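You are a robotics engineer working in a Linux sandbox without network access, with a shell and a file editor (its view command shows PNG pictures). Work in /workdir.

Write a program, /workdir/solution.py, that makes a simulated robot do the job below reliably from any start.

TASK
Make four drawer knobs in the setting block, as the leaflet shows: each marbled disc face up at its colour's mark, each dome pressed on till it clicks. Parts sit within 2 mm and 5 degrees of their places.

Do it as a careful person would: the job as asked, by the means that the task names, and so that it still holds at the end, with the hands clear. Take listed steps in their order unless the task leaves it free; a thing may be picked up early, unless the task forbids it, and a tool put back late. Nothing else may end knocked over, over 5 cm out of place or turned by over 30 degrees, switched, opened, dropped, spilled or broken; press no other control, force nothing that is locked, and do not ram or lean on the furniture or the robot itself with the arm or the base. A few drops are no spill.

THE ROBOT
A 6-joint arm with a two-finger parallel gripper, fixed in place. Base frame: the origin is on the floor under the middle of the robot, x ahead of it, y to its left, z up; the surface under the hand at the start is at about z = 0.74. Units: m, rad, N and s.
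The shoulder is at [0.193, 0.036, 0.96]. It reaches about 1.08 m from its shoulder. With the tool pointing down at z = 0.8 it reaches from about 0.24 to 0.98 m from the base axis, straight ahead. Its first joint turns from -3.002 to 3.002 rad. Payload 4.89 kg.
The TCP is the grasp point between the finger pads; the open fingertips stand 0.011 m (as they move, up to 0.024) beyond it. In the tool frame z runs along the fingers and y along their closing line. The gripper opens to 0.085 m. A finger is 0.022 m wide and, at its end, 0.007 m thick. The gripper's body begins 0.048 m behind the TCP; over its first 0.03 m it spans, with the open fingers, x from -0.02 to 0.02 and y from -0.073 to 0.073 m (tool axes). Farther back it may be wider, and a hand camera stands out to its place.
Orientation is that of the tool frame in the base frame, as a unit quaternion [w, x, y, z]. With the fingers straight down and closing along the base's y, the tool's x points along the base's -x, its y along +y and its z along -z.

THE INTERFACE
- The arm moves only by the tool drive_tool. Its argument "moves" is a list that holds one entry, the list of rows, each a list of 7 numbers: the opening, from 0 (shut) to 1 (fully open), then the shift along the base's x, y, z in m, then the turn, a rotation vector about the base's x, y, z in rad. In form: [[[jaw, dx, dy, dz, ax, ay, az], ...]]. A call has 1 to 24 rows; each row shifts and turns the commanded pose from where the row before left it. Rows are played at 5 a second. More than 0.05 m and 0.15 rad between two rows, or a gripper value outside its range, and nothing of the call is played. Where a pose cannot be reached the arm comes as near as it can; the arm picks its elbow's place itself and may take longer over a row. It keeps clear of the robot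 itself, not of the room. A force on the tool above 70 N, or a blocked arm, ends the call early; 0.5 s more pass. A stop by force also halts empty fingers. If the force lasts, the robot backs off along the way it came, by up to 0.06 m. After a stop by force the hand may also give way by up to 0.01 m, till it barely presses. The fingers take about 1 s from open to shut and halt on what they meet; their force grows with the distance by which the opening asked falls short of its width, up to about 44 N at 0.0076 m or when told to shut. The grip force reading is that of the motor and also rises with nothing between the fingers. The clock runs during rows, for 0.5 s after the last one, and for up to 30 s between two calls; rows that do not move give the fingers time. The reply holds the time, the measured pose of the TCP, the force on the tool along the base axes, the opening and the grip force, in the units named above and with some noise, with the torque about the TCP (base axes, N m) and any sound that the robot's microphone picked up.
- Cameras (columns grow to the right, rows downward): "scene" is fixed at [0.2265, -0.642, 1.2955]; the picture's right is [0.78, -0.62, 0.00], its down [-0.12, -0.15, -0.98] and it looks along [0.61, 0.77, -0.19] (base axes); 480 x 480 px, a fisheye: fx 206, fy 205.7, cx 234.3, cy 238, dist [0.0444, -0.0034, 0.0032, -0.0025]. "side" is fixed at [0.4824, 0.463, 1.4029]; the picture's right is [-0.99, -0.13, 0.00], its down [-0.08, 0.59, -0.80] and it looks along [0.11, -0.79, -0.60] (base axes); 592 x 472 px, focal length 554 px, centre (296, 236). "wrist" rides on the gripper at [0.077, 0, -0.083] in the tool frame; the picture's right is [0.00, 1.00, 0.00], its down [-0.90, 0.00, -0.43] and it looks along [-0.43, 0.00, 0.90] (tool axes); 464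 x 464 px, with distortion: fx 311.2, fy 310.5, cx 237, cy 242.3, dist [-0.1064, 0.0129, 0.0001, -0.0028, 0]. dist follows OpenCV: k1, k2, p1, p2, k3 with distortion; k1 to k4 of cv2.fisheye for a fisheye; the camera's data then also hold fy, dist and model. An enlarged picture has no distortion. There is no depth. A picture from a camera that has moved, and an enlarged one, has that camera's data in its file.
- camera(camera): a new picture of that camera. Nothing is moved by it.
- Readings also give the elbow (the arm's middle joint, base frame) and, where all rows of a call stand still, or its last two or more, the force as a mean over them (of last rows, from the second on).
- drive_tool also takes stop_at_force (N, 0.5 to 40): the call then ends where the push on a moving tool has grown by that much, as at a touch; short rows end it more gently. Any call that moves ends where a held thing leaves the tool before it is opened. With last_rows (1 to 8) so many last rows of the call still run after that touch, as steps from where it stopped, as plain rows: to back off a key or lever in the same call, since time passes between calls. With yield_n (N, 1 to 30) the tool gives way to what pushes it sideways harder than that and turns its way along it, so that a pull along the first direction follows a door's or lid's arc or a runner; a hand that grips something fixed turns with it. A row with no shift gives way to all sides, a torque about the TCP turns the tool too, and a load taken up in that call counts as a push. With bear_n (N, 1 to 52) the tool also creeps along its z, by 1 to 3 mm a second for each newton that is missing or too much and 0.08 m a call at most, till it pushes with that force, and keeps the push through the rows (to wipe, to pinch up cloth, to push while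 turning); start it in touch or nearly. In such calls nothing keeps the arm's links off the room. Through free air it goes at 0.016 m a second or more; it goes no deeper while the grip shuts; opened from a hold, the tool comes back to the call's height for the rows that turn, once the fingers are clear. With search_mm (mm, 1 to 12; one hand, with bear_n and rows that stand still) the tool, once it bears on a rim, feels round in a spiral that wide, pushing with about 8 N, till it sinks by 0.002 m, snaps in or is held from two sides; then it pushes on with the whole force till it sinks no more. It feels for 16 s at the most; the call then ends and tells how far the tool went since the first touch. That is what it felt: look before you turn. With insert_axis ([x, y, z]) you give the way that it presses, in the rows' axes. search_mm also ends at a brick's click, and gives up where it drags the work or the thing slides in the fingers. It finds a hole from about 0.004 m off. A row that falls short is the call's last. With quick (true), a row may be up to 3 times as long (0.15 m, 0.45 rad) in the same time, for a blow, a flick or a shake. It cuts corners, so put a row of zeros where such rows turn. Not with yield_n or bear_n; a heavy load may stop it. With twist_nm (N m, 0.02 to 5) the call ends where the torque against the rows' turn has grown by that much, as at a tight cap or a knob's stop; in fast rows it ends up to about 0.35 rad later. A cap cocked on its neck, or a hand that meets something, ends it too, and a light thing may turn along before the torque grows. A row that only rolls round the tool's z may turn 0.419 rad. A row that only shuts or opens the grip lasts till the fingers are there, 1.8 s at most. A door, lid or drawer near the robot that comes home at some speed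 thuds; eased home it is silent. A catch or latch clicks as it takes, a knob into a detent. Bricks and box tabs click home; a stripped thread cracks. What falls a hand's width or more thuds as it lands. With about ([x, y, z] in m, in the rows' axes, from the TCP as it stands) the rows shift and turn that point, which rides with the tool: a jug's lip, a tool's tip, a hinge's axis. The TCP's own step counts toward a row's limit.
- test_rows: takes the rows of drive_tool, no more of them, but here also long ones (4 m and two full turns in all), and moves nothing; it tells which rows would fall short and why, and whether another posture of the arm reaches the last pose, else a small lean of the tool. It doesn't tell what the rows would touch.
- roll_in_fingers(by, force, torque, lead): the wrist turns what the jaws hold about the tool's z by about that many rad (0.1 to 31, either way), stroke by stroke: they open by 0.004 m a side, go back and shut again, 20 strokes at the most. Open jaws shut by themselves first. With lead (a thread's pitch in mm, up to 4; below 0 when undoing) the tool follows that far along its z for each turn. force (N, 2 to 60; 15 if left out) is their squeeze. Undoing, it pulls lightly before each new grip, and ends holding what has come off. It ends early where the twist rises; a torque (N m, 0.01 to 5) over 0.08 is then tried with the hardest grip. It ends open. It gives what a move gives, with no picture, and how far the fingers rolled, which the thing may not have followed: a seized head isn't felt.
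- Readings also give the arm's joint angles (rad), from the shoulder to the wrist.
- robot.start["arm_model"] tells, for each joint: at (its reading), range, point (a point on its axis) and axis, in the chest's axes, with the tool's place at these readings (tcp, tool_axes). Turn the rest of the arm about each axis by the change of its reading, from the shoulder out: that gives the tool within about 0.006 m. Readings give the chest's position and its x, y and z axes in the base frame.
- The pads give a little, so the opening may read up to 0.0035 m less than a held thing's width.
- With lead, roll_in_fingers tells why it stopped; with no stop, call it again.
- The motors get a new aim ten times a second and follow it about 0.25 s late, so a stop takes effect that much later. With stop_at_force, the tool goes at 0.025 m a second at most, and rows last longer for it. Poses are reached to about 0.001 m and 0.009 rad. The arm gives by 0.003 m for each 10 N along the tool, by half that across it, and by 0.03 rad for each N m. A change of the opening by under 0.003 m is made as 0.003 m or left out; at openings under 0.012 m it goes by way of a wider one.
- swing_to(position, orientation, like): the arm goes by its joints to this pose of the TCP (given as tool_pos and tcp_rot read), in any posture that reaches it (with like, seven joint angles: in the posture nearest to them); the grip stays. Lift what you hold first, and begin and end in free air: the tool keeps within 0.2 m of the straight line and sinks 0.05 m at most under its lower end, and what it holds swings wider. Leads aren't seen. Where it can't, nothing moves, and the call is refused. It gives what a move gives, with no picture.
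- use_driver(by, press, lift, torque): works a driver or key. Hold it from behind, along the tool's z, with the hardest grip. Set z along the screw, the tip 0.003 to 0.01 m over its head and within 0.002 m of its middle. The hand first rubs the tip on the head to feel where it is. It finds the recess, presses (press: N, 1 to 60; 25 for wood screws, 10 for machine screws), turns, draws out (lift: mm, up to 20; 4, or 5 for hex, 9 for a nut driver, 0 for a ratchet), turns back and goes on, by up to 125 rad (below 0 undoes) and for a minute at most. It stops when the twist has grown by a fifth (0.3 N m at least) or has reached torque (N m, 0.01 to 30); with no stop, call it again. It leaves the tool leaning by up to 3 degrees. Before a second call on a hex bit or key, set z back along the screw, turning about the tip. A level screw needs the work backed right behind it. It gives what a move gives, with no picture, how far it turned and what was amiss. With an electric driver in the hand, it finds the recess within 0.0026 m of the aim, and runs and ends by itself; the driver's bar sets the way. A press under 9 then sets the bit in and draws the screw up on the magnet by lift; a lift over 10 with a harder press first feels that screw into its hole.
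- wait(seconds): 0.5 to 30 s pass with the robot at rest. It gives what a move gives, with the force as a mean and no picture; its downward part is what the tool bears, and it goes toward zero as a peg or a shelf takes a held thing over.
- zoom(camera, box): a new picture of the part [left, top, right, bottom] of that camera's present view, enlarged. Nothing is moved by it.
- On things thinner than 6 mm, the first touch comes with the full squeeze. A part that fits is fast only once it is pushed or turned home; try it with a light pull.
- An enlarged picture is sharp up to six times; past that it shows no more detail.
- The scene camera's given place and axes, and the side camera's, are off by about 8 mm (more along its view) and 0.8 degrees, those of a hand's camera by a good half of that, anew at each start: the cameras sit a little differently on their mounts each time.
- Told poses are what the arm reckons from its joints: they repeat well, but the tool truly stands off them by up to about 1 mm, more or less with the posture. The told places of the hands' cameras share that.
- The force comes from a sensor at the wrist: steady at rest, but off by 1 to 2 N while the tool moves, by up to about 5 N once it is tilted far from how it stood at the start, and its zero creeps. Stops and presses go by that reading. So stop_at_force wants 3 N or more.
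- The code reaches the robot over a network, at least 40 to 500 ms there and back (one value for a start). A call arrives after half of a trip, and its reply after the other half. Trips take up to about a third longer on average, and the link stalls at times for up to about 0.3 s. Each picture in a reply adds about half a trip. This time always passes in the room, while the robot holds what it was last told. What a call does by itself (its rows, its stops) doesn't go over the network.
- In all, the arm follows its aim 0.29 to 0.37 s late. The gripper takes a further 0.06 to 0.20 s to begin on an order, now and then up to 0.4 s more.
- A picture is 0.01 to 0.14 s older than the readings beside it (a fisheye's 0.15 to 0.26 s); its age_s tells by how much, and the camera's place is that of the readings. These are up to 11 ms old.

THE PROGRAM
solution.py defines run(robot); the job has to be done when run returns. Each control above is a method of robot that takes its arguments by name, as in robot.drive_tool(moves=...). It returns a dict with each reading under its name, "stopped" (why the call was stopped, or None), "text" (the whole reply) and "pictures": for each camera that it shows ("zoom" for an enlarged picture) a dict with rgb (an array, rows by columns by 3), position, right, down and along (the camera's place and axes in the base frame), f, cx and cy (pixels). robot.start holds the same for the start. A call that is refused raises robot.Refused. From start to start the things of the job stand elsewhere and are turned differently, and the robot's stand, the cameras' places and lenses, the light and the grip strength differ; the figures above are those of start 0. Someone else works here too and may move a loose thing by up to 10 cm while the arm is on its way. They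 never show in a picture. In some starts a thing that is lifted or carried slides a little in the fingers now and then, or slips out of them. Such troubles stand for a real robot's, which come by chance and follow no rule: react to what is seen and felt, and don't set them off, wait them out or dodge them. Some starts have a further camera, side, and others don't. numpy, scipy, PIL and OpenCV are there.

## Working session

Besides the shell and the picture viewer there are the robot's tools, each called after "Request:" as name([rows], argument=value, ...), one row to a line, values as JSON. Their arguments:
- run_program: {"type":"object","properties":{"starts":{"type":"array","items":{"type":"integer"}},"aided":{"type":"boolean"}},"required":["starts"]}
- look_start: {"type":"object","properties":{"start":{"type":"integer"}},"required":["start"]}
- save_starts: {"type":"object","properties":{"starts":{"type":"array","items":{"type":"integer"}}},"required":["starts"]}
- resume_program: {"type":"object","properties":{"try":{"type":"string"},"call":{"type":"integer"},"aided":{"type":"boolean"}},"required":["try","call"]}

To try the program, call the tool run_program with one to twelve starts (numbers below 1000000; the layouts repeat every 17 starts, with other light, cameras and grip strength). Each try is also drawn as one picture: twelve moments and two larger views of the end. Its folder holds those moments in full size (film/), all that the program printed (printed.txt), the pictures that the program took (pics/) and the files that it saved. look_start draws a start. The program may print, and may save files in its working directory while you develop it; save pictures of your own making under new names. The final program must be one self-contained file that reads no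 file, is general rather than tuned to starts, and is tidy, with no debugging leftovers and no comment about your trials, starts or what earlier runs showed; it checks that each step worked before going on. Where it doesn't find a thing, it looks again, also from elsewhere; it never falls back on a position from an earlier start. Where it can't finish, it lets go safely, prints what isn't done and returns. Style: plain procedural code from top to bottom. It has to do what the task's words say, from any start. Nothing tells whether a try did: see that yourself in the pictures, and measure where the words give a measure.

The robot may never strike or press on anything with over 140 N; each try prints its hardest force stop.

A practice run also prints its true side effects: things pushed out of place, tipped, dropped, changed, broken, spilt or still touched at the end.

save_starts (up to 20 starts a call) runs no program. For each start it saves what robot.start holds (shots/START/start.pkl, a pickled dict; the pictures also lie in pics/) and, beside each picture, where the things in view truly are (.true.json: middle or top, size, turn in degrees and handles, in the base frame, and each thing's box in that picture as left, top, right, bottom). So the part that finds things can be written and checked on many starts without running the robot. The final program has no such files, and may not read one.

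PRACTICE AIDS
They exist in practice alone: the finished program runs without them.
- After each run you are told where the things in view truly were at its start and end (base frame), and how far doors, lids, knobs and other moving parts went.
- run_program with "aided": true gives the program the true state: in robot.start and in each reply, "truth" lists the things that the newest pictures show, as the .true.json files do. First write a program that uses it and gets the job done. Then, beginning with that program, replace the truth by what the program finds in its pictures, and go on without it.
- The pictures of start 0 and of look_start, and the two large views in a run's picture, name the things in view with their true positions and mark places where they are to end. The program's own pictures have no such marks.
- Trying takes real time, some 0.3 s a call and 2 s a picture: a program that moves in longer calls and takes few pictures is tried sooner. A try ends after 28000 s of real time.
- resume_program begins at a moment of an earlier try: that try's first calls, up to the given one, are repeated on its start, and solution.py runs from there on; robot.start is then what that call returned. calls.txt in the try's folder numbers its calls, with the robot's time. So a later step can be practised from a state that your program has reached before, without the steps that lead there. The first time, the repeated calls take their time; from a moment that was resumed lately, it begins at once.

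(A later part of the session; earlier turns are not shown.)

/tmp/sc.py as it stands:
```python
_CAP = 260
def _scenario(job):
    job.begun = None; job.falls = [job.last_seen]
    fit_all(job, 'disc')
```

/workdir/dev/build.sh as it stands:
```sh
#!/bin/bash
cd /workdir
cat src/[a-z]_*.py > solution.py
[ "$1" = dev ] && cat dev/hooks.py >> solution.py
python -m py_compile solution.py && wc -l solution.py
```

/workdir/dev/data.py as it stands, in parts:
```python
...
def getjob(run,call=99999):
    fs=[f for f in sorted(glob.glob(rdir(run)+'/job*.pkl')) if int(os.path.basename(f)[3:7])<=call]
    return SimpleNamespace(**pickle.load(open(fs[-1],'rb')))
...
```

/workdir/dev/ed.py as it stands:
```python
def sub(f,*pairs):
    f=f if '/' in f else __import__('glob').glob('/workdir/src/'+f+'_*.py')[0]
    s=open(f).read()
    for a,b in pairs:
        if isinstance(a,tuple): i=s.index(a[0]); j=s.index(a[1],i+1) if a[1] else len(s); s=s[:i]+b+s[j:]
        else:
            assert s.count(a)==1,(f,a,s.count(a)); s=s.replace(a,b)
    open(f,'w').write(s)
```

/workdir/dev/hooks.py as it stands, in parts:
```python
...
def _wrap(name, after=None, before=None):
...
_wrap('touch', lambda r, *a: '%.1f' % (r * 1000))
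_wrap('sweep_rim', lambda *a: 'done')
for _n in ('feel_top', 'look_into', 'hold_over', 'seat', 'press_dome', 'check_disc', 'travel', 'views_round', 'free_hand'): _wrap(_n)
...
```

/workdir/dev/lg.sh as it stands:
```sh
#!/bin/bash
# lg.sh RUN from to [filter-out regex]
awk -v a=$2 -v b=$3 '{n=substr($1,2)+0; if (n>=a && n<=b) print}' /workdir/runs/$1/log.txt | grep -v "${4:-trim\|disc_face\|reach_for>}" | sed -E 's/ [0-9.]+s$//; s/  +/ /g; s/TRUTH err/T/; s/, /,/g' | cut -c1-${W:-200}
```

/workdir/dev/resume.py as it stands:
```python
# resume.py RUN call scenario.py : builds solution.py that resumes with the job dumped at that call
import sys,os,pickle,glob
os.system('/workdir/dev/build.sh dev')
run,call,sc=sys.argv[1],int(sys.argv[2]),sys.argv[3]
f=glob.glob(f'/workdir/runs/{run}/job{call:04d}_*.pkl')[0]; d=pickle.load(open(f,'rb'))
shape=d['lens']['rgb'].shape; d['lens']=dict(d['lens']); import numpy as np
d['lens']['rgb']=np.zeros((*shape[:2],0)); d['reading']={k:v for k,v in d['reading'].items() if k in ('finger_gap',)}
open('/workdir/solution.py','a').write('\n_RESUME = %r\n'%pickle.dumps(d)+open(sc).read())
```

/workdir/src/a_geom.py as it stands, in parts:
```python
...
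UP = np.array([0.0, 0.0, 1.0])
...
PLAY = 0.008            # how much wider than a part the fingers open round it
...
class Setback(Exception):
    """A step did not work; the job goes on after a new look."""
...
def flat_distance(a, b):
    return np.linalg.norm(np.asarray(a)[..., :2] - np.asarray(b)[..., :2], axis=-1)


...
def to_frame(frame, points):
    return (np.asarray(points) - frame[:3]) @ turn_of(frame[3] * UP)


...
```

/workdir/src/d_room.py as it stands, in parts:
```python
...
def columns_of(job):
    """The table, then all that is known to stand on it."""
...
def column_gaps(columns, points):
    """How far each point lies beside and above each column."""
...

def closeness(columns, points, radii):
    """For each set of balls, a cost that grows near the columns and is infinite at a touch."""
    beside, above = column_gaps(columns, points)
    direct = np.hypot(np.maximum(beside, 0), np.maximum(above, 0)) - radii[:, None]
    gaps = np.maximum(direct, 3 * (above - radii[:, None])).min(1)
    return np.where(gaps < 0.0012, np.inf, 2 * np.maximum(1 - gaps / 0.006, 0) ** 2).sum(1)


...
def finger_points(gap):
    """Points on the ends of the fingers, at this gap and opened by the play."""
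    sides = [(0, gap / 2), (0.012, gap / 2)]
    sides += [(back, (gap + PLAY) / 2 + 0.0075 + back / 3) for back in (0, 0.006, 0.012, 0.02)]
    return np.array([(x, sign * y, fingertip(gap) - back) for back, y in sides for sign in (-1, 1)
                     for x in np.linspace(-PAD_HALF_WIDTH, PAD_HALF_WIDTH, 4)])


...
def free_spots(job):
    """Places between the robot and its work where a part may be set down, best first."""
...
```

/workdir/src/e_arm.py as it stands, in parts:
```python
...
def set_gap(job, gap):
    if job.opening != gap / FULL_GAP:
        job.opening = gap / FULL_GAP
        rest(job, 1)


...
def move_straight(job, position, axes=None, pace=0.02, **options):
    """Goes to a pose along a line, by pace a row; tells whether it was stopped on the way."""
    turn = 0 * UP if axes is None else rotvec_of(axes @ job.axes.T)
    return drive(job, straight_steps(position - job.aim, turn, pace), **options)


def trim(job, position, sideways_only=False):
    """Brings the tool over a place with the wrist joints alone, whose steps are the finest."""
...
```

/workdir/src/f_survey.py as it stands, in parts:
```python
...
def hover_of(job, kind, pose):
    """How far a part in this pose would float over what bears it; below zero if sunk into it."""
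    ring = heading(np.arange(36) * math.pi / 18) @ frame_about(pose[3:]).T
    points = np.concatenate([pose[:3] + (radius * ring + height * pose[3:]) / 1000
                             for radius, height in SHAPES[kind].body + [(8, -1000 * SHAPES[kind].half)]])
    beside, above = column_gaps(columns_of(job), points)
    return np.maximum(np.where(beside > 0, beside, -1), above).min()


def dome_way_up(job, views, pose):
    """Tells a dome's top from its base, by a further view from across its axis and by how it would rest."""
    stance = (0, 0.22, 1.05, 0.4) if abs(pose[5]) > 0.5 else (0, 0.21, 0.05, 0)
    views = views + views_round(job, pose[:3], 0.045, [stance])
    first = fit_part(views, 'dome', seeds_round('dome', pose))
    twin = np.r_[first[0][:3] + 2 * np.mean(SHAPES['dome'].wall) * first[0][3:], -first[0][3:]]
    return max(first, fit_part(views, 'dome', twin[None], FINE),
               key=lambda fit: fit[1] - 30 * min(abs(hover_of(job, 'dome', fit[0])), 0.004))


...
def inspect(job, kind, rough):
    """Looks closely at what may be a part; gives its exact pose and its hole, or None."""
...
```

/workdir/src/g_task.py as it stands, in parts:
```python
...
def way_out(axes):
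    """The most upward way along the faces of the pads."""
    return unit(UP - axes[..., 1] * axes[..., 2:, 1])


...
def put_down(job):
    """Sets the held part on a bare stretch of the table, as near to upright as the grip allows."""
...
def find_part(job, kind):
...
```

```bash
cd /workdir && cat src/g_*.py
```

```text
# ---------------------------------------------------------------- grasping
# A grip is the pose of the held part in the tool's frame.

def tool_poses(grips, middle, axis, tilt=0.0):
    """For each grip, the poses of the tool all round an axis that bring the part's middle to a
    place, with the part leaning by tilt from that axis."""
    leans = np.arctan2(grips[:, 3], grips[:, 5]) + tilt
    spins = turn_of(np.arange(36)[:, None] * math.pi / 18 * UP)
    axes = frame_about(axis) @ spins @ turn_of(-leans[:, None] * (0, 1, 0))[:, None]
    positions = middle - (axes @ grips[:, None, :3, None])[..., 0]
    return positions.reshape(-1, 3), axes.reshape(-1, 3, 3)


def possible_grips(kind, leans):
    """Grips with enough of the part's wall between the pads, and what each falls short of the best."""
    shape = SHAPES[kind]
    tip, wall = fingertip(2 * shape.radius), np.linspace(*shape.wall, 41)
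    wanted = min(0.9 * np.ptp(wall), 0.0075)
    grips, costs = [], []
    for lean, x, depth in itertools.product(leans, (0, -0.004, 0.004, -0.008, 0.008, -0.01, 0.01),
                                            np.arange(-0.0003, 0.009, 0.001)):
        axis, centre = np.array([math.sin(lean), 0, -math.cos(lean)]), np.array([x, 0, tip - depth])
        line = centre + (wall - wall.mean())[:, None] * axis
        held = np.mean((abs(line[:, 0]) < PAD_HALF_WIDTH) & (line[:, 2] < tip)) * np.ptp(wall)
        if held > 0.65 * wanted:
            grips.append(np.r_[centre - wall.mean() * axis, axis])
            costs.append(4 * max(1 - held / wanted, 0) + (x / 0.007) ** 2 + (-30 if kind == 'blank' else 30) * depth)
    return np.array(grips), np.array(costs)


def holding_costs(job, kind, positions, axes, place):
    costs = pose_costs(job, positions, axes, 2 * SHAPES[kind].radius, place)
    return costs + 2 * (1 + axes[:, 2, 2]) + np.where(abs(axes[:, 2, 1]) < 0.45, 2 * abs(axes[:, 2, 1]), np.inf)


def seating_poses(job, part, grips, spare=0.0):
    """Poses of the tool at which the part is far enough in to be let go, with their costs."""
    short = {'blank': 0, 'disc': CUP_DEPTH + 0.002, 'dome': 0.0012}[part.kind]
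    middle = seated_pose(job, part.kind, part.hole)[:3] + short * UP
    positions, axes = tool_poses(grips, middle, UP)
    return positions, axes, holding_costs(job, part.kind, positions + spare * UP, axes, middle)


def resting_poses(job, kind, grips, spot, tilt):
    """Poses of the tool at which the part touches the table with a tilt, with their costs."""
    middle = spot + resting_height(kind, tilted_axes(tilt, 1)[0]) * UP
    positions, axes = tool_poses(grips, middle, UP, tilt)
    return positions, axes, holding_costs(job, kind, positions, axes, spot)


def reach_for(job, part):
    """Brings the open hand over a part so that it can be seated or, failing that, set down nearer
    to upright.  Gives the pose to shut at, and whether the part can then be seated."""
    tilt = angle_between(part.pose[3:], UP)
    limit = {'blank': 0.8, 'disc': 0.01, 'dome': 0.27}[part.kind]
    for resting in (None, *[t for t in RESTING_TILTS[part.kind] if t < tilt - 0.1], tilt):
        leans = np.arange(-24, 24) * math.pi / 24
        if resting is None:
            leans = leans[(abs(leans) < limit) & (abs(leans) > tilt - 1.27)]
        else:
            leans = leans[(abs(abs(leans) - tilt) < 1.27) & (abs(abs(leans) - resting) < 1.27)]
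        if not len(leans):
            continue
        grips, costs = possible_grips(part.kind, leans)
        if resting is None:
            after = seating_poses(job, part, grips)[2]
        else:
            after = np.min([resting_poses(job, part.kind, grips, bare_spot(job), way)[2]
                            for way in {resting, -resting}], 0)
        costs += after.reshape(len(grips), -1).min(1)
        grips, costs = grips[np.isfinite(costs)], costs[np.isfinite(costs)]
        if not len(grips):
            continue
        positions, axes = tool_poses(grips, part.pose[:3], part.pose[3:])
        spins = len(positions) // len(grips)
        costs = np.repeat(costs, spins) + holding_costs(job, part.kind, positions, axes, part.pose)
        costs += rng.random(len(costs)) * failures_at(job, part.pose)
        best = travel_to_best(job, positions + 0.05 * way_out(axes), axes, costs, then=positions)
        if best is not None:
            job.grip = grips[best // spins]
            return positions[best], axes[best], resting is None
    raise Setback(f'there is no room to take a {part.kind}')


def way_out(axes):
    """The most upward way along the faces of the pads."""
    return unit(UP - axes[..., 1] * axes[..., 2:, 1])


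def pick_up(job, part):
    """Takes a part; tells whether it is held so that it can be seated."""
    width, model = 2 * SHAPES[part.kind].radius, part_model(part.kind, 72)
    position, axes, seatable = reach_for(job, part)
    seeds = poses_from(grid_round(part.pose[:3], 0.002, 0.001), part.pose[3:])
    pose, score = fit_part([view_of(job, part.pose[:3], 0.04)], part.kind, seeds, (0.0007, 0.0007, 0, 0, 0, 0))
    if score < 0.35 or flat_distance(pose, part.pose) > 0.003:
        raise Setback(f'the {part.kind} is no longer where it was')
    position = position + pose[:3] - part.pose[:3]
    set_gap(job, width + PLAY)
    for height, pace in ((0.018, 0.005), (0.0, 0.002)):
        if move_straight(job, position + height * way_out(axes), axes, pace, stop_at_force=4):
            if np.linalg.norm(job.position - position) > 0.002:
                raise Setback(f'the fingers met something beside the {part.kind}')
            move_straight(job, job.aim + 0.0012 * UP)
    trim(job, position)
    job.grip[:3] = (pose[:3] - job.position) @ job.axes * (1, 0, 1)
    set_gap(job, 0.0)
    if abs(job.reading['finger_gap'] - width) > 0.0025:
        set_gap(job, width + PLAY)
        raise Setback(f'the {part.kind} was not gripped as planned')
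    job.held = part.kind
    move_straight(job, job.aim + 0.016 * UP, pace=0.004)
    return seatable


def look_at_grip(job):
    """Measures how the part sits between the pads; tells whether it has slid."""
    view = view_of(job, job.position + job.axes @ job.grip[:3], 0.034)
    view.eye, view.axes = (view.eye - job.position) @ job.axes, job.axes.T @ view.axes
    kept, kept_score = fit_part([view], job.held, job.grip[None], (0.0007, 0.0005, 0, 0, 0, 0), held_model)
    reach, step = (0.004, 0.0008) if job.held == 'disc' else (0.009, 0.0015)
    middles = grid_round(0 * UP, reach, step)[..., [0, 2, 1]] + job.grip[:3]
    axes = turn_of(np.arange(-6, 7)[:, None] * (0, 0.12, 0)) @ job.grip[3:]
    slid, slid_score = fit_part([view], job.held, poses_from(middles, axes),
                                (0.0007, 0.0005, 0.0007, 0.05, 0, 0.05), held_model)
    margin = 0.2 if job.held == 'dome' else 0.1
    if np.linalg.norm(kept - job.grip) < 0.0018 and kept_score > max(slid_score - margin, 0.4):
        job.grip = kept
        return False
    if slid_score > 0.6 and job.held != 'dome':
        job.grip = slid
    return True


def let_go(job):
    """Opens the fingers just clear of the part and draws them off it."""
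    width, job.held = job.reading['finger_gap'], None
    set_gap(job, min(width + PLAY, FULL_GAP))
    move_straight(job, job.aim + 0.025 * way_out(job.axes), pace=0.006)


def put_down(job):
    """Sets the held part on a bare stretch of the table, as near to upright as the grip allows."""
    kind, spot, job.begun = job.held, bare_spot(job), None
    look_at_grip(job)
    for tilt in (*RESTING_TILTS[kind], 2.0, 2.5, math.pi):
        choices = [resting_poses(job, kind, job.grip[None], spot + 0.001 * UP, way) for way in (tilt, -tilt)]
        positions, axes, costs = map(np.concatenate, zip(*choices))
        best = travel_to_best(job, positions, axes, costs)
        if best is None:
            continue
        if not (move_straight(job, positions[best] + 0.01 * UP, axes[best], 0.005, stop_at_force=5)
                or move_straight(job, positions[best] - 0.01 * UP, pace=0.001, stop_at_force=3)):
            job.spot = None
            break
        pose = np.r_[job.position + job.axes @ job.grip[:3], job.axes @ job.grip[3:]]
        job.last_seen = pose[:3]
        job.loose.append((kind, pose))
        let_go(job)
        return pose
    raise Setback(f'there is no place to set the {kind} down')


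# ---------------------------------------------------------------- assembling

def mouth_of(job, hole, cup):
    """Where the middle of a hole's mouth is expected, or that of the rim of the cup in it."""
    return from_frame(job.block, (HOLE_X[hole], 0, 2 * SHAPES['blank'].half - HOLE_DEPTH if cup else 0))


def find_mouth(job, hole, cup):
    """The middle of a mouth as seen from here, or None; and the view of it."""
    expected = mouth_of(job, hole, cup)
    places, view = grid_round(expected, 0.004, 0.001).reshape(-1, 3), view_of(job, expected, 0.036)
    if cup:
        half = SHAPES['blank'].half * UP
        pose, score = fit_part([view], 'blank', poses_from(places - half, UP), (0.001, 0.001, 0, 0, 0, 0),
                               near_side_model)
        mouth = pose[:3] + half
    else:
        pose, score = fit_level([view], line_model([circle(0 * UP, HOLE_RADIUS, 40)]),
                                np.pad(places, ((0, 0), (0, 1))), (0.001, 0.001, 0, 0), (0.001, 0.0003))
        mouth = pose[:3]
    return (mouth, view) if score > 0.5 and flat_distance(mouth, expected) < 0.004 else (None, view)


def carry_beside(job, hole, axes):
    """Carries the part along the block's side to its hole, so that it passes over no other."""
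    x, y, _ = to_frame(job.block, job.position + job.axes @ job.grip[:3])
    side = math.copysign(LANE, y if abs(y) > 0.6 * LANE else to_frame(job.block, job.shoulder)[1])
    stops = [HOLE_X[hole]] if abs(y) > 0.6 * LANE else [np.clip(x, -0.15, 0.15), HOLE_X[hole]]
    if abs(x - HOLE_X[hole]) > max(0.03, 0.6 * abs(y)):
        for stop in stops:
            travel(job, raised(job, from_frame(job.block, (stop, side, 0)) - axes @ job.grip[:3], axes), axes)


def hold_over(job, part):
    """Brings the held part low over its mouth, so far ahead that the camera sees the mouth past it."""
    shape, cup = SHAPES[part.kind], part.kind != 'blank'
    positions, axes, costs = seating_poses(job, part, job.grip[None], spare=0.004)
    if np.isfinite(costs.min()):
        carry_beside(job, part.hole, axes[costs.argmin()])
    camera, back = axes @ (job.camera_place - job.grip[:3]), unit(axes[:, :, 0] * (1, 1, 0))
    height = 0.022 + shape.half
    shadow = (height + shape.wall[0]) * (camera * back).sum(1) / camera[:, 2]
    ahead = np.maximum(shape.radius + (0.003 if cup else 0.011) - shadow, 0 if cup else 0.002)
    middles = mouth_of(job, part.hole, cup) + height * UP - ahead[:, None] * back
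    if travel_to_best(job, middles - axes @ job.grip[:3], axes, costs, then=positions) is None:
        raise Setback('there is no room at the setting block')


def lower_into(job, entry, axes, depth):
    """Lowers the tool through the place where the part enters; tells whether it got deep enough."""
    move_straight(job, entry + 0.015 * UP, axes, 0.006)
    if not move_straight(job, entry + 0.003 * UP, pace=0.004, stop_at_force=4):
        trim(job, entry, sideways_only=True)
        move_straight(job, job.aim - (depth + 0.006) * UP, pace=0.0012, stop_at_force=4)
    if job.held != 'disc' and -0.004 < entry[2] - job.position[2] < depth - 0.0018:
        drive(job, [np.zeros(6)] * 5, bear_n=10, search_mm=4, insert_axis=[0, 0, -1])
    return entry[2] - job.position[2] > depth - 0.0018


def seat(job, part):
    """Lowers the held part into its hole or cup and lets it go there."""
    shape = SHAPES[part.kind]
    for _ in range(3):
        job.begun, job.clicked = part.hole, False
        hold_over(job, part)
        if look_at_grip(job) and part.kind == 'dome':
            raise Setback('the dome slid in the fingers')
        mouth, _ = find_mouth(job, part.hole, part.kind != 'blank')
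        if mouth is None:
            find_block_again(job)
            continue
        axis = job.axes @ job.grip[3:]
        axes = turn_of(unit(np.cross(axis, UP)) * angle_between(axis, UP)) @ job.axes
        foot = axes @ (job.grip[:3] - shape.half * job.grip[3:])
        free = (finger_points(2 * shape.radius) @ axes[2]).min() - foot[2]
        depth = min(free, {'blank': HOLE_DEPTH, 'disc': CUP_DEPTH, 'dome': 0.0038}[part.kind])
        if np.isinf(holding_costs(job, part.kind, (mouth - foot + (0.004 - depth) * UP)[None], axes[None], mouth)[0]):
            continue
        if lower_into(job, mouth - foot, axes, depth):
            if part.kind == 'disc':
                move_straight(job, job.aim + 0.0006 * UP)
                trim(job, mouth - foot)
            job.last_seen = mouth
            let_go(job)
            return
        move_straight(job, job.aim + 0.02 * UP, pace=0.004)
    raise Setback(f'the {part.kind} does not go in')


def hand_over(job, rim, gap, height):
    """Poses of the upright hand with its fingertips a height over a rim, with their costs."""
    positions, axes = tool_poses(np.array([[0, 0, fingertip(gap) + height, *-UP]]), rim, UP)
    return positions, axes, pose_costs(job, positions, axes, gap, rim)


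def look_into(job, hole):
    """Brings the empty hand over a cup; gives the middle of its rim and the view of it."""
    for _ in range(3):
        expected = mouth_of(job, hole, True)
        positions, axes, costs = hand_over(job, expected, 0.0, 0.015)
        if travel_to_best(job, expected - axes @ (0.025, 0, 0.1), axes, costs, then=positions) is None:
            raise Setback('there is no room at the setting block')
        rim, view = find_mouth(job, hole, True)
        if rim is not None:
            return rim, view
        if not find_block_again(job):
            break
    raise Setback('a blank is not in its hole')


def touch(job, place):
    """Feels for a top with the shut fingers; gives how much higher than the place it lies."""
    set_gap(job, 0.0)
    position = place + fingertip(0) * UP
    move_straight(job, position + 0.03 * UP)
    if not move_straight(job, position + 0.005 * UP, pace=0.003, stop_at_force=4):
        move_straight(job, position - 0.006 * UP, pace=0.0012, stop_at_force=4)
    return job.position[2] - position[2]


def sweep_rim(job, rim):
    """Narrows the fingers just over a rim, from two sides, so that a part lying askew on it drops in."""
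    wide, narrow = 0.056, 0.035
    move_straight(job, job.aim + 0.025 * UP, pace=0.006)
    set_gap(job, wide)
    for _ in range(2):
        positions, axes, costs = hand_over(job, rim, narrow, 0.001)
        best = travel_to_best(job, positions, axes, costs + 20 * abs(axes[:, :, 1] @ job.axes[:, 1]))
        if best is None:
            return
        if move_straight(job, positions[best], axes[best], 0.003, stop_at_force=4):
            move_straight(job, job.aim + 0.002 * UP)
        set_gap(job, narrow)
        set_gap(job, wide)


def feel_top(job, kind, hole, highest):
    """Sets the fingertips on the part in a cup, righting it if it stands too high; gives a view of it."""
    for last in (False, False, True):
        rim, view = look_into(job, hole)
        top = np.r_[rim[:2], seated_pose(job, kind, hole)[2] + SHAPES[kind].half]
        height = touch(job, top)
        if height < -0.0026:
            raise Setback(f'there is no {kind} in the cup')
        if height < highest:
            return top, view
        if not last:
            sweep_rim(job, rim)
    raise Setback(f'the {kind} does not lie flat in its cup')


def check_disc(job, hole):
    top, view = feel_top(job, 'disc', hole, 0.0015)
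    move_straight(job, job.aim + 0.02 * UP, pace=0.006)
    shares, marbling = face_of([view], np.r_[top, UP], 0.01)
    if marbling < 0.3 or shares[job.colours[hole]] < 0.15:
        raise Setback(f'no {job.colours[hole]} marbled face shows in its cup')


def press_dome(job, hole):
    """Presses a dome down with the shut fingers, a little harder each time, till it clicks."""
    unloaded = job.force
    feel_top(job, 'dome', hole, 0.0035)
    for _ in range(20):
        if job.clicked or job.force[2] - unloaded[2] > 55:
            break
        drive(job, [np.r_[-0.0005 * UP, 0 * UP]] * 4 + [np.zeros(6)] * 2)
    move_straight(job, job.aim + 0.04 * UP, pace=0.008)
    if not job.clicked:
        raise Setback('a dome did not click')


def places_to_seek(job, kind):
    """Where a part was last, its board, where parts fell, the block, and the table round these."""
    def round_about(place, distance):
        return place[:3] + distance * heading(bearing(job, place) + np.array([0, 2, 1, 3]) * math.pi / 2)

    if job.last_seen is not None:
        place, job.last_seen = job.last_seen, None
        yield place
    yield job.boards[HOME[kind]]
    yield from reversed(job.falls)
    yield job.boards[HOME[kind]]
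    for place in (*reversed(job.falls), job.boards[HOME[kind]]):
        yield from round_about(place, 0.14)
    for place in (job.block, *job.boards.values()):
        yield from (place, *round_about(place, 0.22))


def find_part(job, kind):
    searched = []
    for place in places_to_seek(job, kind):
        if all(flat_distance(place, other) > 0.06 for other in searched) and room_inside(job, place[:3], job.block) > 0:
            searched.append(place)
            with contextlib.suppress(Setback):
                for rough in look_over(job, kind, on_table(job, place))[:3]:
                    job.failures.append(rough)
                    part = inspect(job, kind, rough)
                    if part:
                        job.failures.pop()
                        return part
    job.setbacks += 4
    raise Setback(f'no {kind} was found')


def fetch(job, kind):
    """Finds a loose part and takes it so that it can be seated, turning it upright if need be."""
    part = find_part(job, kind)
    for _ in range(4):
        job.last_seen = part.pose[:3]
        try:
            if pick_up(job, part):
                return part
        except Setback:
            job.failures.append(part.pose)
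            raise
        part = inspect(job, kind, put_down(job))
        if not part:
            break
    raise Setback(f'the {kind} did not come to lie upright')


def fit_one(job, kind):
    """Fits one more part to its knob and checks it there; one that fell right there is checked first."""
    if job.begun is None or flat_distance(job.last_seen, mouth_of(job, job.begun, False)) > 0.025:
        job.begun = None
        seat(job, fetch(job, kind))
    hole, job.begun = job.begun, None
    {'blank': look_into, 'disc': check_disc, 'dome': press_dome}[kind](job, hole)
    job.done.append((kind, hole))
    job.last_seen = None


def free_hand(job):
    """After a setback: lifts the hand clear and sets down what it still holds."""
    for _ in range(3):
        with contextlib.suppress(Setback):
            move_straight(job, raised(job, job.aim, job.axes), pace=0.008)
            if not job.held:
                return
            put_down(job)
    with contextlib.suppress(Setback):
        move_straight(job, on_table(job, job.aim), pace=0.003, stop_at_force=4)
        let_go(job)


def new_job(robot):
    """All that is known, filled in as the work goes on."""
    start = robot.start
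    job = SimpleNamespace(
        robot=robot, lens=start['pictures']['wrist'], mount=np.zeros(6), opening=1.0, table=0.74,
        shoulder=np.add(start['chest position'], start['arm_model']['point'][0]),
        block=None, colours=None, leaflet=None, boards={}, spot=None, loose=[], done=[],
        aim=np.array(start['tool_pos']), held=None, grip=None, clicked=False,
        setbacks=0, failures=[], falls=[], last_seen=None, begun=None)
    note_reading(job, start)
    camera = make_view(job.lens, job.mount)
    job.camera_place, job.camera_axes = (camera.eye - job.position) @ job.axes, job.axes.T @ camera.axes
    return job


def survey(job):
    for spread in (0.4, 0.7, 0.3, 0.9):
        try:
            seek_block(job)
            calibrate(job)
            map_work(job, spread)
            return
        except (Setback, job.robot.Refused) as setback:
            print(f'Looking again: {setback}.')


def fit_all(job, kind):
    while ready_holes(job, kind) and job.setbacks < 15:
        try:
            fit_one(job, kind)
        except (Setback, job.robot.Refused) as setback:
            print(f'Trying again: {setback}.')
            job.setbacks += 1
            free_hand(job)
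    job.setbacks, job.failures, job.falls, job.last_seen, job.begun = 0, [], [], None, None


def run(robot):
    job = new_job(robot)
    survey(job)
    if job.boards:
        for kind in SHAPES:
            fit_all(job, kind)
        free_hand(job)
    missing = [f'{kind} of knob {hole + 1}' for kind in SHAPES for hole in open_holes(job, kind)]
    print('Not done: ' + ', '.join(missing) + '.' if missing else 'All four knobs are made.')
```

```bash
cd /workdir && cat > /tmp/t.py <<'E'
exec(open('dev/data.py').read())
import inspect as I
for r in (0,1,3,5,11,16):
    job=getjob(f'010_start{r}',200)
    print(r,'block',job.block,'boards',{k:v for k,v in job.boards.items()},'sh',job.shoulder)
    print('   ',[ (to_frame(job.block,s)[:2].round(2).tolist(), s[:2].round(2).tolist()) for s in free_spots(job)[:3]])
E
python /tmp/t.py
python - <<'E'
import sys; sys.path.insert(0,'/workdir/dev')
from ed import sub
sub('d',("0.1 * flat_distance(places, job.boards['domes'])","0.1 * flat_distance(places, job.block)"))
E
python /tmp/t.py
```

```text
0 block [ 0.61 -0.3   0.77 -1.72] boards {'domes': array([ 0.41, -0.49,  0.74,  4.08]), 'rack': array([ 0.79, -0.1 ,  0.74,  3.92])} sh [0.06 0.   0.96]
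    [([0.15, -0.34], [0.25, -0.4]), ([-0.03, -0.21], [0.41, -0.24]), ([0.09, -0.31], [0.29, -0.34])]
1 block [ 0.59 -0.3   0.77  0.47] boards {'domes': array([ 0.38, -0.5 ,  0.74,  3.88]), 'rack': array([ 0.79, -0.09,  0.74,  3.92])} sh [0.06 0.   0.96]
    [([-0.34, 0.08], [0.25, -0.38]), ([-0.11, 0.14], [0.43, -0.22]), ([-0.27, 0.09], [0.31, -0.34])]
3 block [ 0.4  -0.56  0.77 -1.44] boards {'rack': array([ 0.58, -0.57,  0.74,  3.11]), 'domes': array([ 0.03, -0.57,  0.74,  3.09])} sh [0.06 0.   0.96]
    [([-0.16, -0.18], [0.2, -0.42]), ([0.04, -0.15], [0.26, -0.62]), ([-0.17, -0.26], [0.12, -0.42])]
5 block [ 0.55 -0.33  0.77 -2.55] boards {'domes': array([ 0.33, -0.52,  0.74,  4.13]), 'rack': array([ 0.75, -0.12,  0.74,  3.93])} sh [ 0.06 -0.    0.96]
    [([0.38, -0.11], [0.17, -0.45]), ([0.32, -0.14], [0.21, -0.39]), ([0.06, -0.16], [0.41, -0.23])]
11 block [ 0.63 -0.32  0.77 -2.33] boards {'domes': array([ 0.42, -0.53,  0.74,  3.83]), 'rack': array([ 0.83, -0.13,  0.74,  3.93])} sh [0.06 0.   0.96]
    [([0.22, -0.18], [0.35, -0.36]), ([0.35, -0.19], [0.25, -0.44]), ([0.12, -0.16], [0.43, -0.3])]
16 block [ 0.56  0.21  0.77 -0.28] boards {'rack': array([0.57, 0.48, 0.74, 4.73]), 'domes': array([ 0.53, -0.07,  0.74,  4.44])} sh [0.06 0.   0.96]
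    [([-0.24, 0.04], [0.34, 0.31]), ([-0.22, 0.1], [0.38, 0.37]), ([-0.21, 0.17], [0.4, 0.43])]
0 block [ 0.61 -0.3   0.77 -1.72] boards {'domes': array([ 0.41, -0.49,  0.74,  4.08]), 'rack': array([ 0.79, -0.1 ,  0.74,  3.92])} sh [0.06 0.   0.96]
    [([-0.12, -0.16], [0.47, -0.16]), ([-0.03, -0.19], [0.43, -0.24]), ([-0.23, -0.08], [0.57, -0.06])]
1 block [ 0.59 -0.3   0.77  0.47] boards {'domes': array([ 0.38, -0.5 ,  0.74,  3.88]), 'rack': array([ 0.79, -0.09,  0.74,  3.92])} sh [0.06 0.   0.96]
    [([-0.02, 0.14], [0.51, -0.18]), ([-0.11, 0.14], [0.43, -0.22]), ([0.05, 0.18], [0.55, -0.12])]
3 block [ 0.4  -0.56  0.77 -1.44] boards {'rack': array([ 0.58, -0.57,  0.74,  3.11]), 'domes': array([ 0.03, -0.57,  0.74,  3.09])} sh [0.06 0.   0.96]
    [([-0.21, 0.11], [0.48, -0.34]), ([-0.24, 0.05], [0.42, -0.32]), ([-0.14, 0.14], [0.52, -0.4])]
5 block [ 0.55 -0.33  0.77 -2.55] boards {'domes': array([ 0.33, -0.52,  0.74,  4.13]), 'rack': array([ 0.75, -0.12,  0.74,  3.93])} sh [ 0.06 -0.    0.96]
    [([-0.01, -0.16], [0.47, -0.19]), ([0.06, -0.16], [0.41, -0.23]), ([-0.11, -0.19], [0.53, -0.11])]
11 block [ 0.63 -0.32  0.77 -2.33] boards {'domes': array([ 0.42, -0.53,  0.74,  3.83]), 'rack': array([ 0.83, -0.13,  0.74,  3.93])} sh [0.06 0.   0.96]
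    [([0.04, -0.16], [0.49, -0.24]), ([0.12, -0.16], [0.43, -0.3]), ([-0.05, -0.15], [0.55, -0.18])]
16 block [ 0.56  0.21  0.77 -0.28] boards {'rack': array([0.57, 0.48, 0.74, 4.73]), 'domes': array([ 0.53, -0.07,  0.74,  4.44])} sh [0.06 0.   0.96]
    [([-0.24, 0.04], [0.34, 0.31]), ([-0.2, 0.11], [0.4, 0.37]), ([-0.21, 0.17], [0.4, 0.43])]
```

```bash
cd /workdir && python dev/resume.py 010_start5 335 /tmp/sc.py && python -c "import ast;ast.parse(open('solution.py').read())" && echo ok
```

```text
1695 solution.py
ok
```

Request:
resume_program(try="010_start5", call=335, aided=true)

```text
start 5: the program ran to its end; ended at 650 s after 112 calls; force stops 0; side effects: none; picture: runs/012_start5/film.png
truly, at the start (base frame, m): knob setting block middle [0.547, -0.32, 0.756], turned -146.0 degrees; brass knob blank middle [0.848, -0.083, 0.766], turned -135.0 degrees; teal marbled disc middle [0.707, -0.116, 0.76], turned -135.0 degrees; brass knob blank middle [0.804, -0.127, 0.766], turned -135.0 degrees; purple marbled disc middle [0.789, -0.034, 0.76], turned -85.0 degrees; brass knob blank middle [0.76, -0.172, 0.766], turned -135.0 degrees; pink marbled disc middle [0.667, -0.157, 0.76], turned -35.0 degrees; brass knob blank middle [0.74, -0.248, 0.757], turned -67.0 degrees; gold marbled disc middle [0.748, -0.075, 0.76], turned 15.0 degrees; clear dome middle [0.334, -0.396, 0.757], turned -134.0 degrees; clear dome middle [0.275, -0.544, 0.763], turned 151.0 degrees; clear dome middle [0.398, -0.465, 0.762], turned -156.0 degrees; clear dome middle [0.447, -0.565, 0.748], turned 39.0 degrees; dome board middle [0.333, -0.52, 0.749], turned -123.0 degrees; clean stir stick middle [0.278, -0.788, 0.839], turned 126.0 degrees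; clean stir stick middle [0.236, -0.792, 0.839], turned -114.0 degrees
truly, at the end (base frame, m): knob setting block middle [0.547, -0.32, 0.756], turned -146.0 degrees; brass knob blank middle [0.474, -0.378, 0.775], turned -175.0 degrees; teal marbled disc middle [0.628, -0.275, 0.784], turned -139.0 degrees; brass knob blank middle [0.629, -0.275, 0.775], turned -164.0 degrees; purple marbled disc middle [0.577, -0.309, 0.784], turned -138.0 degrees; brass knob blank middle [0.525, -0.343, 0.775], turned -167.0 degrees; pink marbled disc middle [0.525, -0.344, 0.784], turned -57.0 degrees; brass knob blank middle [0.577, -0.309, 0.775], turned -77.0 degrees; gold marbled disc middle [0.474, -0.378, 0.784], turned 92.0 degrees; clear dome middle [0.334, -0.396, 0.757], turned -134.0 degrees; clear dome middle [0.275, -0.544, 0.763], turned 151.0 degrees; clear dome middle [0.398, -0.465, 0.762], turned -156.0 degrees; clear dome middle [0.447, -0.565, 0.748], turned 39.0 degrees; dome board middle [0.333, -0.52, 0.749], turned -123.0 degrees; knob leaflet middle [0.706, -0.561, 0.873], turned -136.0 degrees; blanks board middle [0.755, -0.123, 0.75], turned -135.0 degrees
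Trying again: the disc did not come to lie upright.
Trying again: the disc was not gripped as planned.
```

```bash
cd /workdir && W=220 dev/lg.sh 012_start5 0 200
```

```text
c0 fit_one> disc
c0 look_over> disc[562.2,-344.6,740.0]
c7 spot_parts [0,1] disc 700,-351,744 t5 0.87 | 576,-309,789 t11 0.89 | 524,-344,788 t21 0.82 | 473,-379,778 t17 0.77 | 634,-274,784 t18 0.67 | 451,-347,767 t50 0.58 | 503,-309,773 t48 0.55
c7 look_over 700,-351,744 | 451,-347,767 | 473,-379,778 | 604,-243,774
c13 fit_part [2,3] disc [702.3,-351.6,741.3] tilt 1.2 dir 146 0.98 T [0.3,0.4,-0.7] tilt 180 hover -1.0
c13 face_of gold 0.00 marb 0.09
c13 inspect ('[702.3,-351.6,742.0] tilt 180.0 dir -180',3)
c16 shows_bare_table True [470.8,-185.9,740.0]
c18 reach_for [689.5,-359.0,762.1] turn -120 lean [-0. 60.] grip [-10.0,0.0,22.8] tilt 60.0 dir 180 seatable False
c19 fit_part [5] disc [702.5,-351.5,742.0] tilt 180.0 dir 0 0.98 T [0.5,0.5,-0.0] tilt 180 hover 0.0
c21 drv [689.7,-359.2,780.5] [1.6,-1.2,-0.8] gap 0.0413 
c22 drv [689.5,-359.5,761.6] [0.9,-1.1,-0.8] gap 0.0413 
c27 pick_up gap 0.0329
c27 put_down> 
c28 fit_part [6] disc [-8.5,0.4,23.1] tilt 60.0 dir 180 0.93
c28 fit_part [6] disc [-9.5,0.5,23.4] tilt 17.6 dir 180 0.99
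c28 look_at_grip False turn -120 lean [ 0. 60.] T [0.5,0.8,0.8] tilt 180 est tilt 179.6
c32 drv [459.7,-167.4,779.6] [0.5,-0.6,0.0] gap 0.0329 
c33 drv [459.8,-167.3,768.7] [1.3,-0.2,0.3] gap 0.0329 stopped in row 14: touch 
c35 put_down [470.8,-185.6,756.4] tilt 80.0 dir -60turn -37 lean [ 0. -40.]
c42 fit_part [7,8] disc [464.9,-173.4,742.2] tilt 60.3 dir -2 0.41 T [-1.1,-0.4,0.2] tilt 0 hover -13.1
c42 face_of gold 0.67 marb 1.44
c42 inspect None
c42 SETBACK in fit_one the disc did not come to lie upright
c43 fit_one> disc
c43 look_over> disc[470.8,-185.6,740.0]
c49 spot_parts [9,10] disc 465,-173,743 t3 0.87 | 605,-240,772 t32 0.80 | 550,-275,775 t32 0.75 | 635,-278,783 t4 0.73 | 582,-314,783 t8 0.70 | 523,-339,785 t26 0.63 | 646,-165,742 t24 0.52
c49 look_over 465,-173,743 | 550,-275,775
c55 fit_part [11,12] disc [465.4,-173.2,741.2] tilt 1.9 dir 148 0.94 T [-0.6,-0.2,-0.8] tilt 0 hover -1.3
c55 face_of gold 0.56 marb 1.57
c55 inspect ('[465.4,-173.2,742.0] tilt 0.0 dir 0',3)
c57 reach_for [465.4,-173.2,764.8] turn -17 lean [-0. 0.] grip [0.0,0.0,22.8] tilt 180.0 dir 0 seatable True
c58 fit_part [13] disc [465.2,-173.3,742.0] tilt 0.0 dir 0 0.95 T [-0.8,-0.3,-0.0] tilt 0 hover 0.0
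c60 drv [465.3,-173.1,782.5] [0.1,-1.0,-0.9] gap 0.0408 
c61 drv [465.4,-173.2,765.3] [0.2,-0.2,-1.5] gap 0.0408 
c63 SETBACK in pick_up the disc was not gripped as planned
c64 fit_one> disc
c64 look_over> disc[465.4,-173.2,740.0]
c71 spot_parts [14,15] disc 460,-180,742 t6 0.87 | 606,-241,770 t31 0.79 | 551,-274,775 t32 0.75 | 503,-312,769 t31 0.77 | 638,-278,782 t2 0.70 | 524,-339,771 t16 0.70 | 586,-316,780 t7 0.70
c71 look_over 460,-180,742
c77 fit_part [16,17] disc [460.6,-180.3,740.9] tilt 1.8 dir 162 0.94 T [-0.4,-0.3,-1.1] tilt 0 hover -1.5
c77 face_of gold 0.56 marb 1.54
c77 inspect ('[460.6,-180.3,742.0] tilt 0.0 dir 0',3)
c79 reach_for [460.6,-180.3,764.8] turn -36 lean [0. 0.] grip [0.0,0.0,22.8] tilt 180.0 dir 0 seatable True
c80 fit_part [18] disc [460.5,-179.8,742.0] tilt 0.0 dir 0 0.96 T [-0.5,0.2,-0.0] tilt 0 hover 0.0
c82 drv [460.6,-180.3,782.9] [-0.1,-1.1,-1.8] gap 0.0408 
c83 drv [460.1,-180.0,764.4] [0.3,-0.1,-0.4] gap 0.0408 
c88 pick_up gap 0.0329
c91 fit_part [19] disc [0.4,-0.8,22.7] tilt 180.0 dir 0 0.81
c91 fit_part [19] disc [0.7,-0.7,22.7] tilt 178.3 dir 180 0.93
c91 look_at_grip True turn -17 lean [0. 0.] T [-0.7,0.4,0.7] tilt 1 est tilt 1.8
c92 fit_part [20] blank [473.8,-377.7,774.2] tilt 0.0 dir 0 0.92 T [-0.2,0.3,-0.8] tilt 0 hover -33.5
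c94 drv [475.2,-377.2,819.2] [-0.3,-0.9,-1.0] gap 0.0329 
c98 drv [475.0,-377.3,815.6] [0.3,-0.3,-0.5] gap 0.0329 stopped in row 5: touch 
c98 lower_into True got 0.0 of 0.8 off [0.6,0.1]
c107 fit_part [21] blank [474.0,-377.9,774.2] tilt 0.0 dir 0 0.93 T [0.0,0.1,-0.8] tilt 0 hover -33.5
c110 drv [474.3,-378.1,815.0] [0.7,-1.1,-0.8] gap 0.0 
c111 drv [474.4,-378.3,810.0] [0.5,-0.1,-0.8] gap 0.0 stopped in row 9: touch 
c111 touch -0.2
c112 face_of gold 0.70 marb 2.18
c112 fit_one DONE ('disc',3) t=650.0
```

View /workdir/runs/012_start5/film.png

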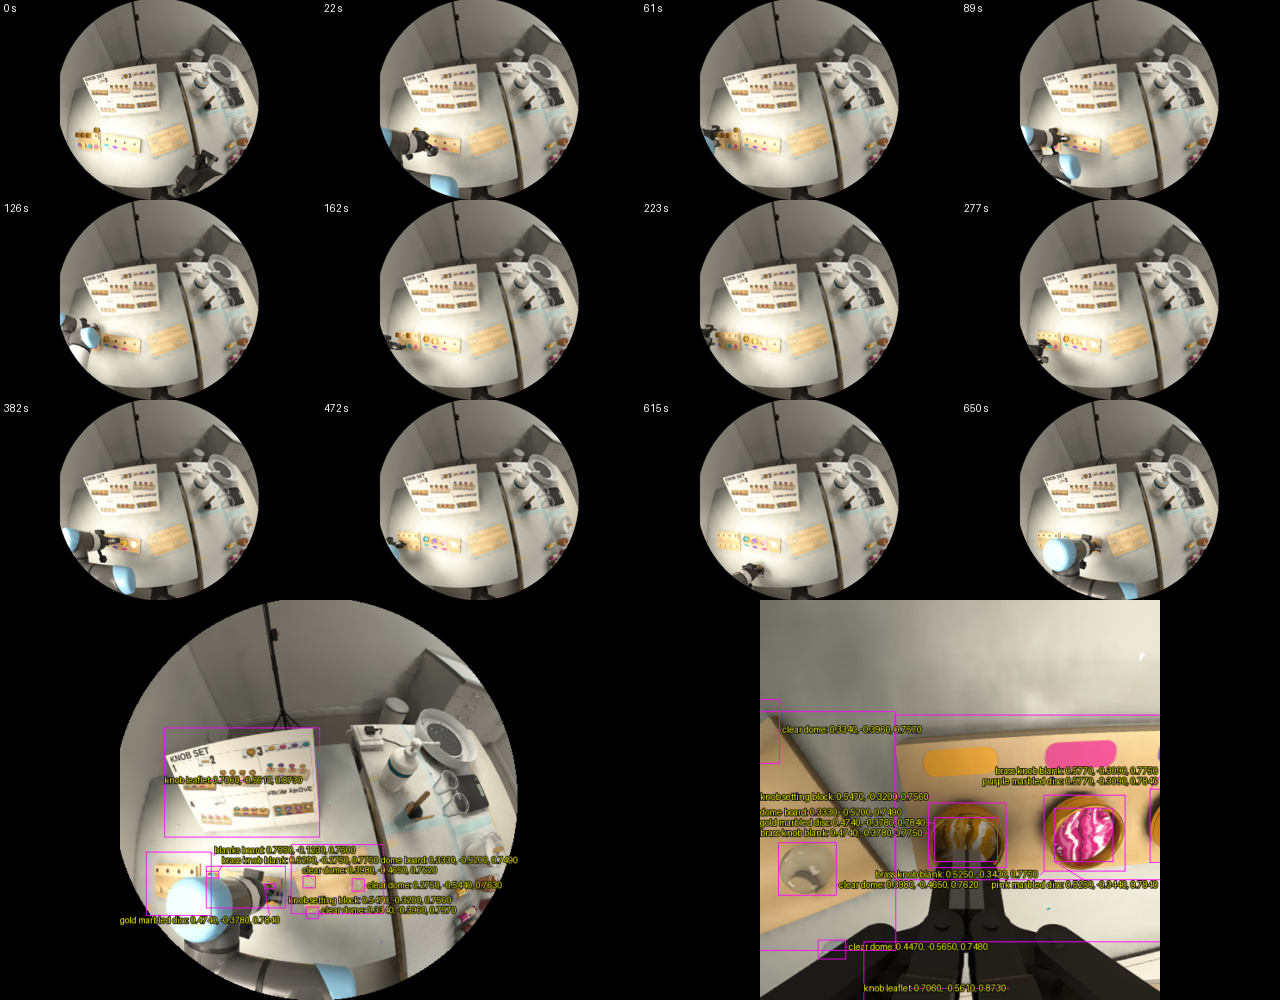

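```bash
cd /workdir && ls runs/012_start5 | head -30; sed -n '393,402p' runs/012_start5/calls.txt | cut -c1-250; sed -n '58,66p' runs/012_start5/calls.txt | cut -c1-200; W=220 dev/lg.sh 012_start5 57 88 xxxx | grep trim
```

```text
calls.txt
film
film.png
job0000_fit.pkl
job0013_reach.pkl
job0027_put.pkl
job0043_fit.pkl
job0055_reach.pkl
job0064_fit.pkl
job0077_reach.pkl
log.txt
pics
printed.txt
solution.py
393 569.2 s zoom
394 571.4 s drive_tool
395 574.1 s drive_tool
396 576.7 s drive_tool
397 578.3 s drive_tool
398 580.7 s drive_tool
399 583.5 s drive_tool
400 585.3 s drive_tool
401 585.4 s test_rows
402 588.0 s drive_tool
58 75.0 s drive_tool
59 76.7 s drive_tool
60 76.9 s test_rows
61 80.2 s drive_tool
62 80.4 s zoom
63 80.8 s zoom
64 82.9 s drive_tool
65 84.8 s drive_tool
66 89.1 s drive_tool
c61 trim off [0.2,0.1,0.5] aim [0.1,0.0,0.1]
c86 trim off [-0.2,-0.3,-0.1] aim [-0.0,-0.1,-0.1]
```

```bash
cd /workdir && python - <<'E'
import sys; sys.path.insert(0,'/workdir/dev')
from ed import sub
sub('d',("def closeness(",'''def least_gap(job, points):
    """How near some points come to the table or anything on it; below zero if they are inside."""
    beside, above = column_gaps(columns_of(job), points)
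    return np.maximum(np.where(beside > 0, beside, -1), above).min()


def closeness('''))
sub('f',(('''    beside, above = column_gaps(columns_of(job), points)''','def dome_way_up'),'''    return least_gap(job, points)


'''))
sub('g',(('''    set_gap(job, width + PLAY)
    for height, pace''','''    trim(job, position)
    job.grip[:3]'''),'''    set_gap(job, width + PLAY)
    feel_floor = part.kind == 'disc' and least_gap(job, position + finger_points(width) @ axes.T - 0.002 * UP) < 0
    for height, pace in ((0.018, 0.005), (-0.004 if feel_floor else 0.0, 0.002)):
        if move_straight(job, position + height * way_out(axes), axes, pace, stop_at_force=4):
            if job.position[2] - position[2] > 0.002 or flat_distance(job.position, position) > 0.002:
                raise Setback(f'the fingers do not get down beside the {part.kind}')
            move_straight(job, job.aim + 0.0012 * UP)
'''),
('''        part = inspect(job, kind, put_down(job))
        if not part:
            break
''','''        part = inspect(job, kind, put_down(job)) or find_part(job, kind)
'''),("    for _ in range(4):\n        job.last_seen = part","    for _ in range(5):\n        job.last_seen = part"))
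sub('/workdir/dev/hooks.py',("_wrap('sweep_rim'","_wrap('set_gap', lambda r, job, g: g == 0 and job.reading['finger_gap'] > 0.001 and 'gap %s z %.1f F %s' % (job.reading['finger_gap'], job.position[2] * 1000, job.force))\n_wrap('sweep_rim'"))
E
python dev/resume.py 010_start3 299 /tmp/sc.py
```

```text
1700 solution.py
```

Request:
resume_program(try="010_start3", call=299, aided=true)

```text
start 3: the program ran to its end; ended at 799 s after 257 calls; force stops 0; side effects: none; picture: runs/013_start3/film.png
truly, at the start (base frame, m): knob setting block middle [0.39, -0.56, 0.756], turned -83.0 degrees; brass knob blank middle [0.678, -0.612, 0.766], turned 178.0 degrees; teal marbled disc middle [0.558, -0.532, 0.76], turned 178.0 degrees; brass knob blank middle [0.616, -0.61, 0.766], turned 178.0 degrees; purple marbled disc middle [0.673, -0.536, 0.76], turned -132.0 degrees; brass knob blank middle [0.553, -0.608, 0.766], turned 178.0 degrees; pink marbled disc middle [0.5, -0.531, 0.76], turned -82.0 degrees; brass knob blank middle [0.491, -0.607, 0.766], turned 178.0 degrees; gold marbled disc middle [0.615, -0.534, 0.76], turned -32.0 degrees; clear dome middle [0.088, -0.537, 0.766], turned 177.0 degrees; clear dome middle [-0.019, -0.525, 0.763], turned 172.0 degrees; clear dome middle [0.136, -0.636, 0.757], turned 171.0 degrees; clear dome middle [0.011, -0.624, 0.763], turned 94.0 degrees; blanks board middle [0.585, -0.571, 0.75], turned 178.0 degrees
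truly, at the end (base frame, m): knob setting block middle [0.39, -0.56, 0.756], turned -83.0 degrees; brass knob blank middle [0.402, -0.59, 0.775], turned 159.0 degrees; teal marbled disc middle [0.387, -0.467, 0.784], turned -126.0 degrees; brass knob blank middle [0.394, -0.529, 0.775], turned 168.0 degrees; purple marbled disc middle [0.394, -0.528, 0.784], turned -162.0 degrees; brass knob blank middle [0.386, -0.467, 0.775], turned 167.0 degrees; pink marbled disc middle [0.402, -0.59, 0.784], turned -37.0 degrees; brass knob blank middle [0.41, -0.652, 0.775], turned 177.0 degrees; gold marbled disc middle [0.411, -0.652, 0.784], turned -54.0 degrees; clear dome middle [0.088, -0.537, 0.766], turned 177.0 degrees; clear dome middle [-0.019, -0.525, 0.763], turned 172.0 degrees; clear dome middle [0.136, -0.636, 0.757], turned 171.0 degrees; clear dome middle [0.011, -0.624, 0.763], turned 94.0 degrees; blanks board middle [0.585, -0.571, 0.75], turned 178.0 degrees; knob leaflet middle [0.28, -0.831, 0.873], turned -176.0 degrees; dome board middle [0.027, -0.573, 0.749], turned 177.0 degrees
Trying again: there is no room to take a disc.
Trying again: there is no room to take a disc.
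Trying again: there is no room to take a disc.
```

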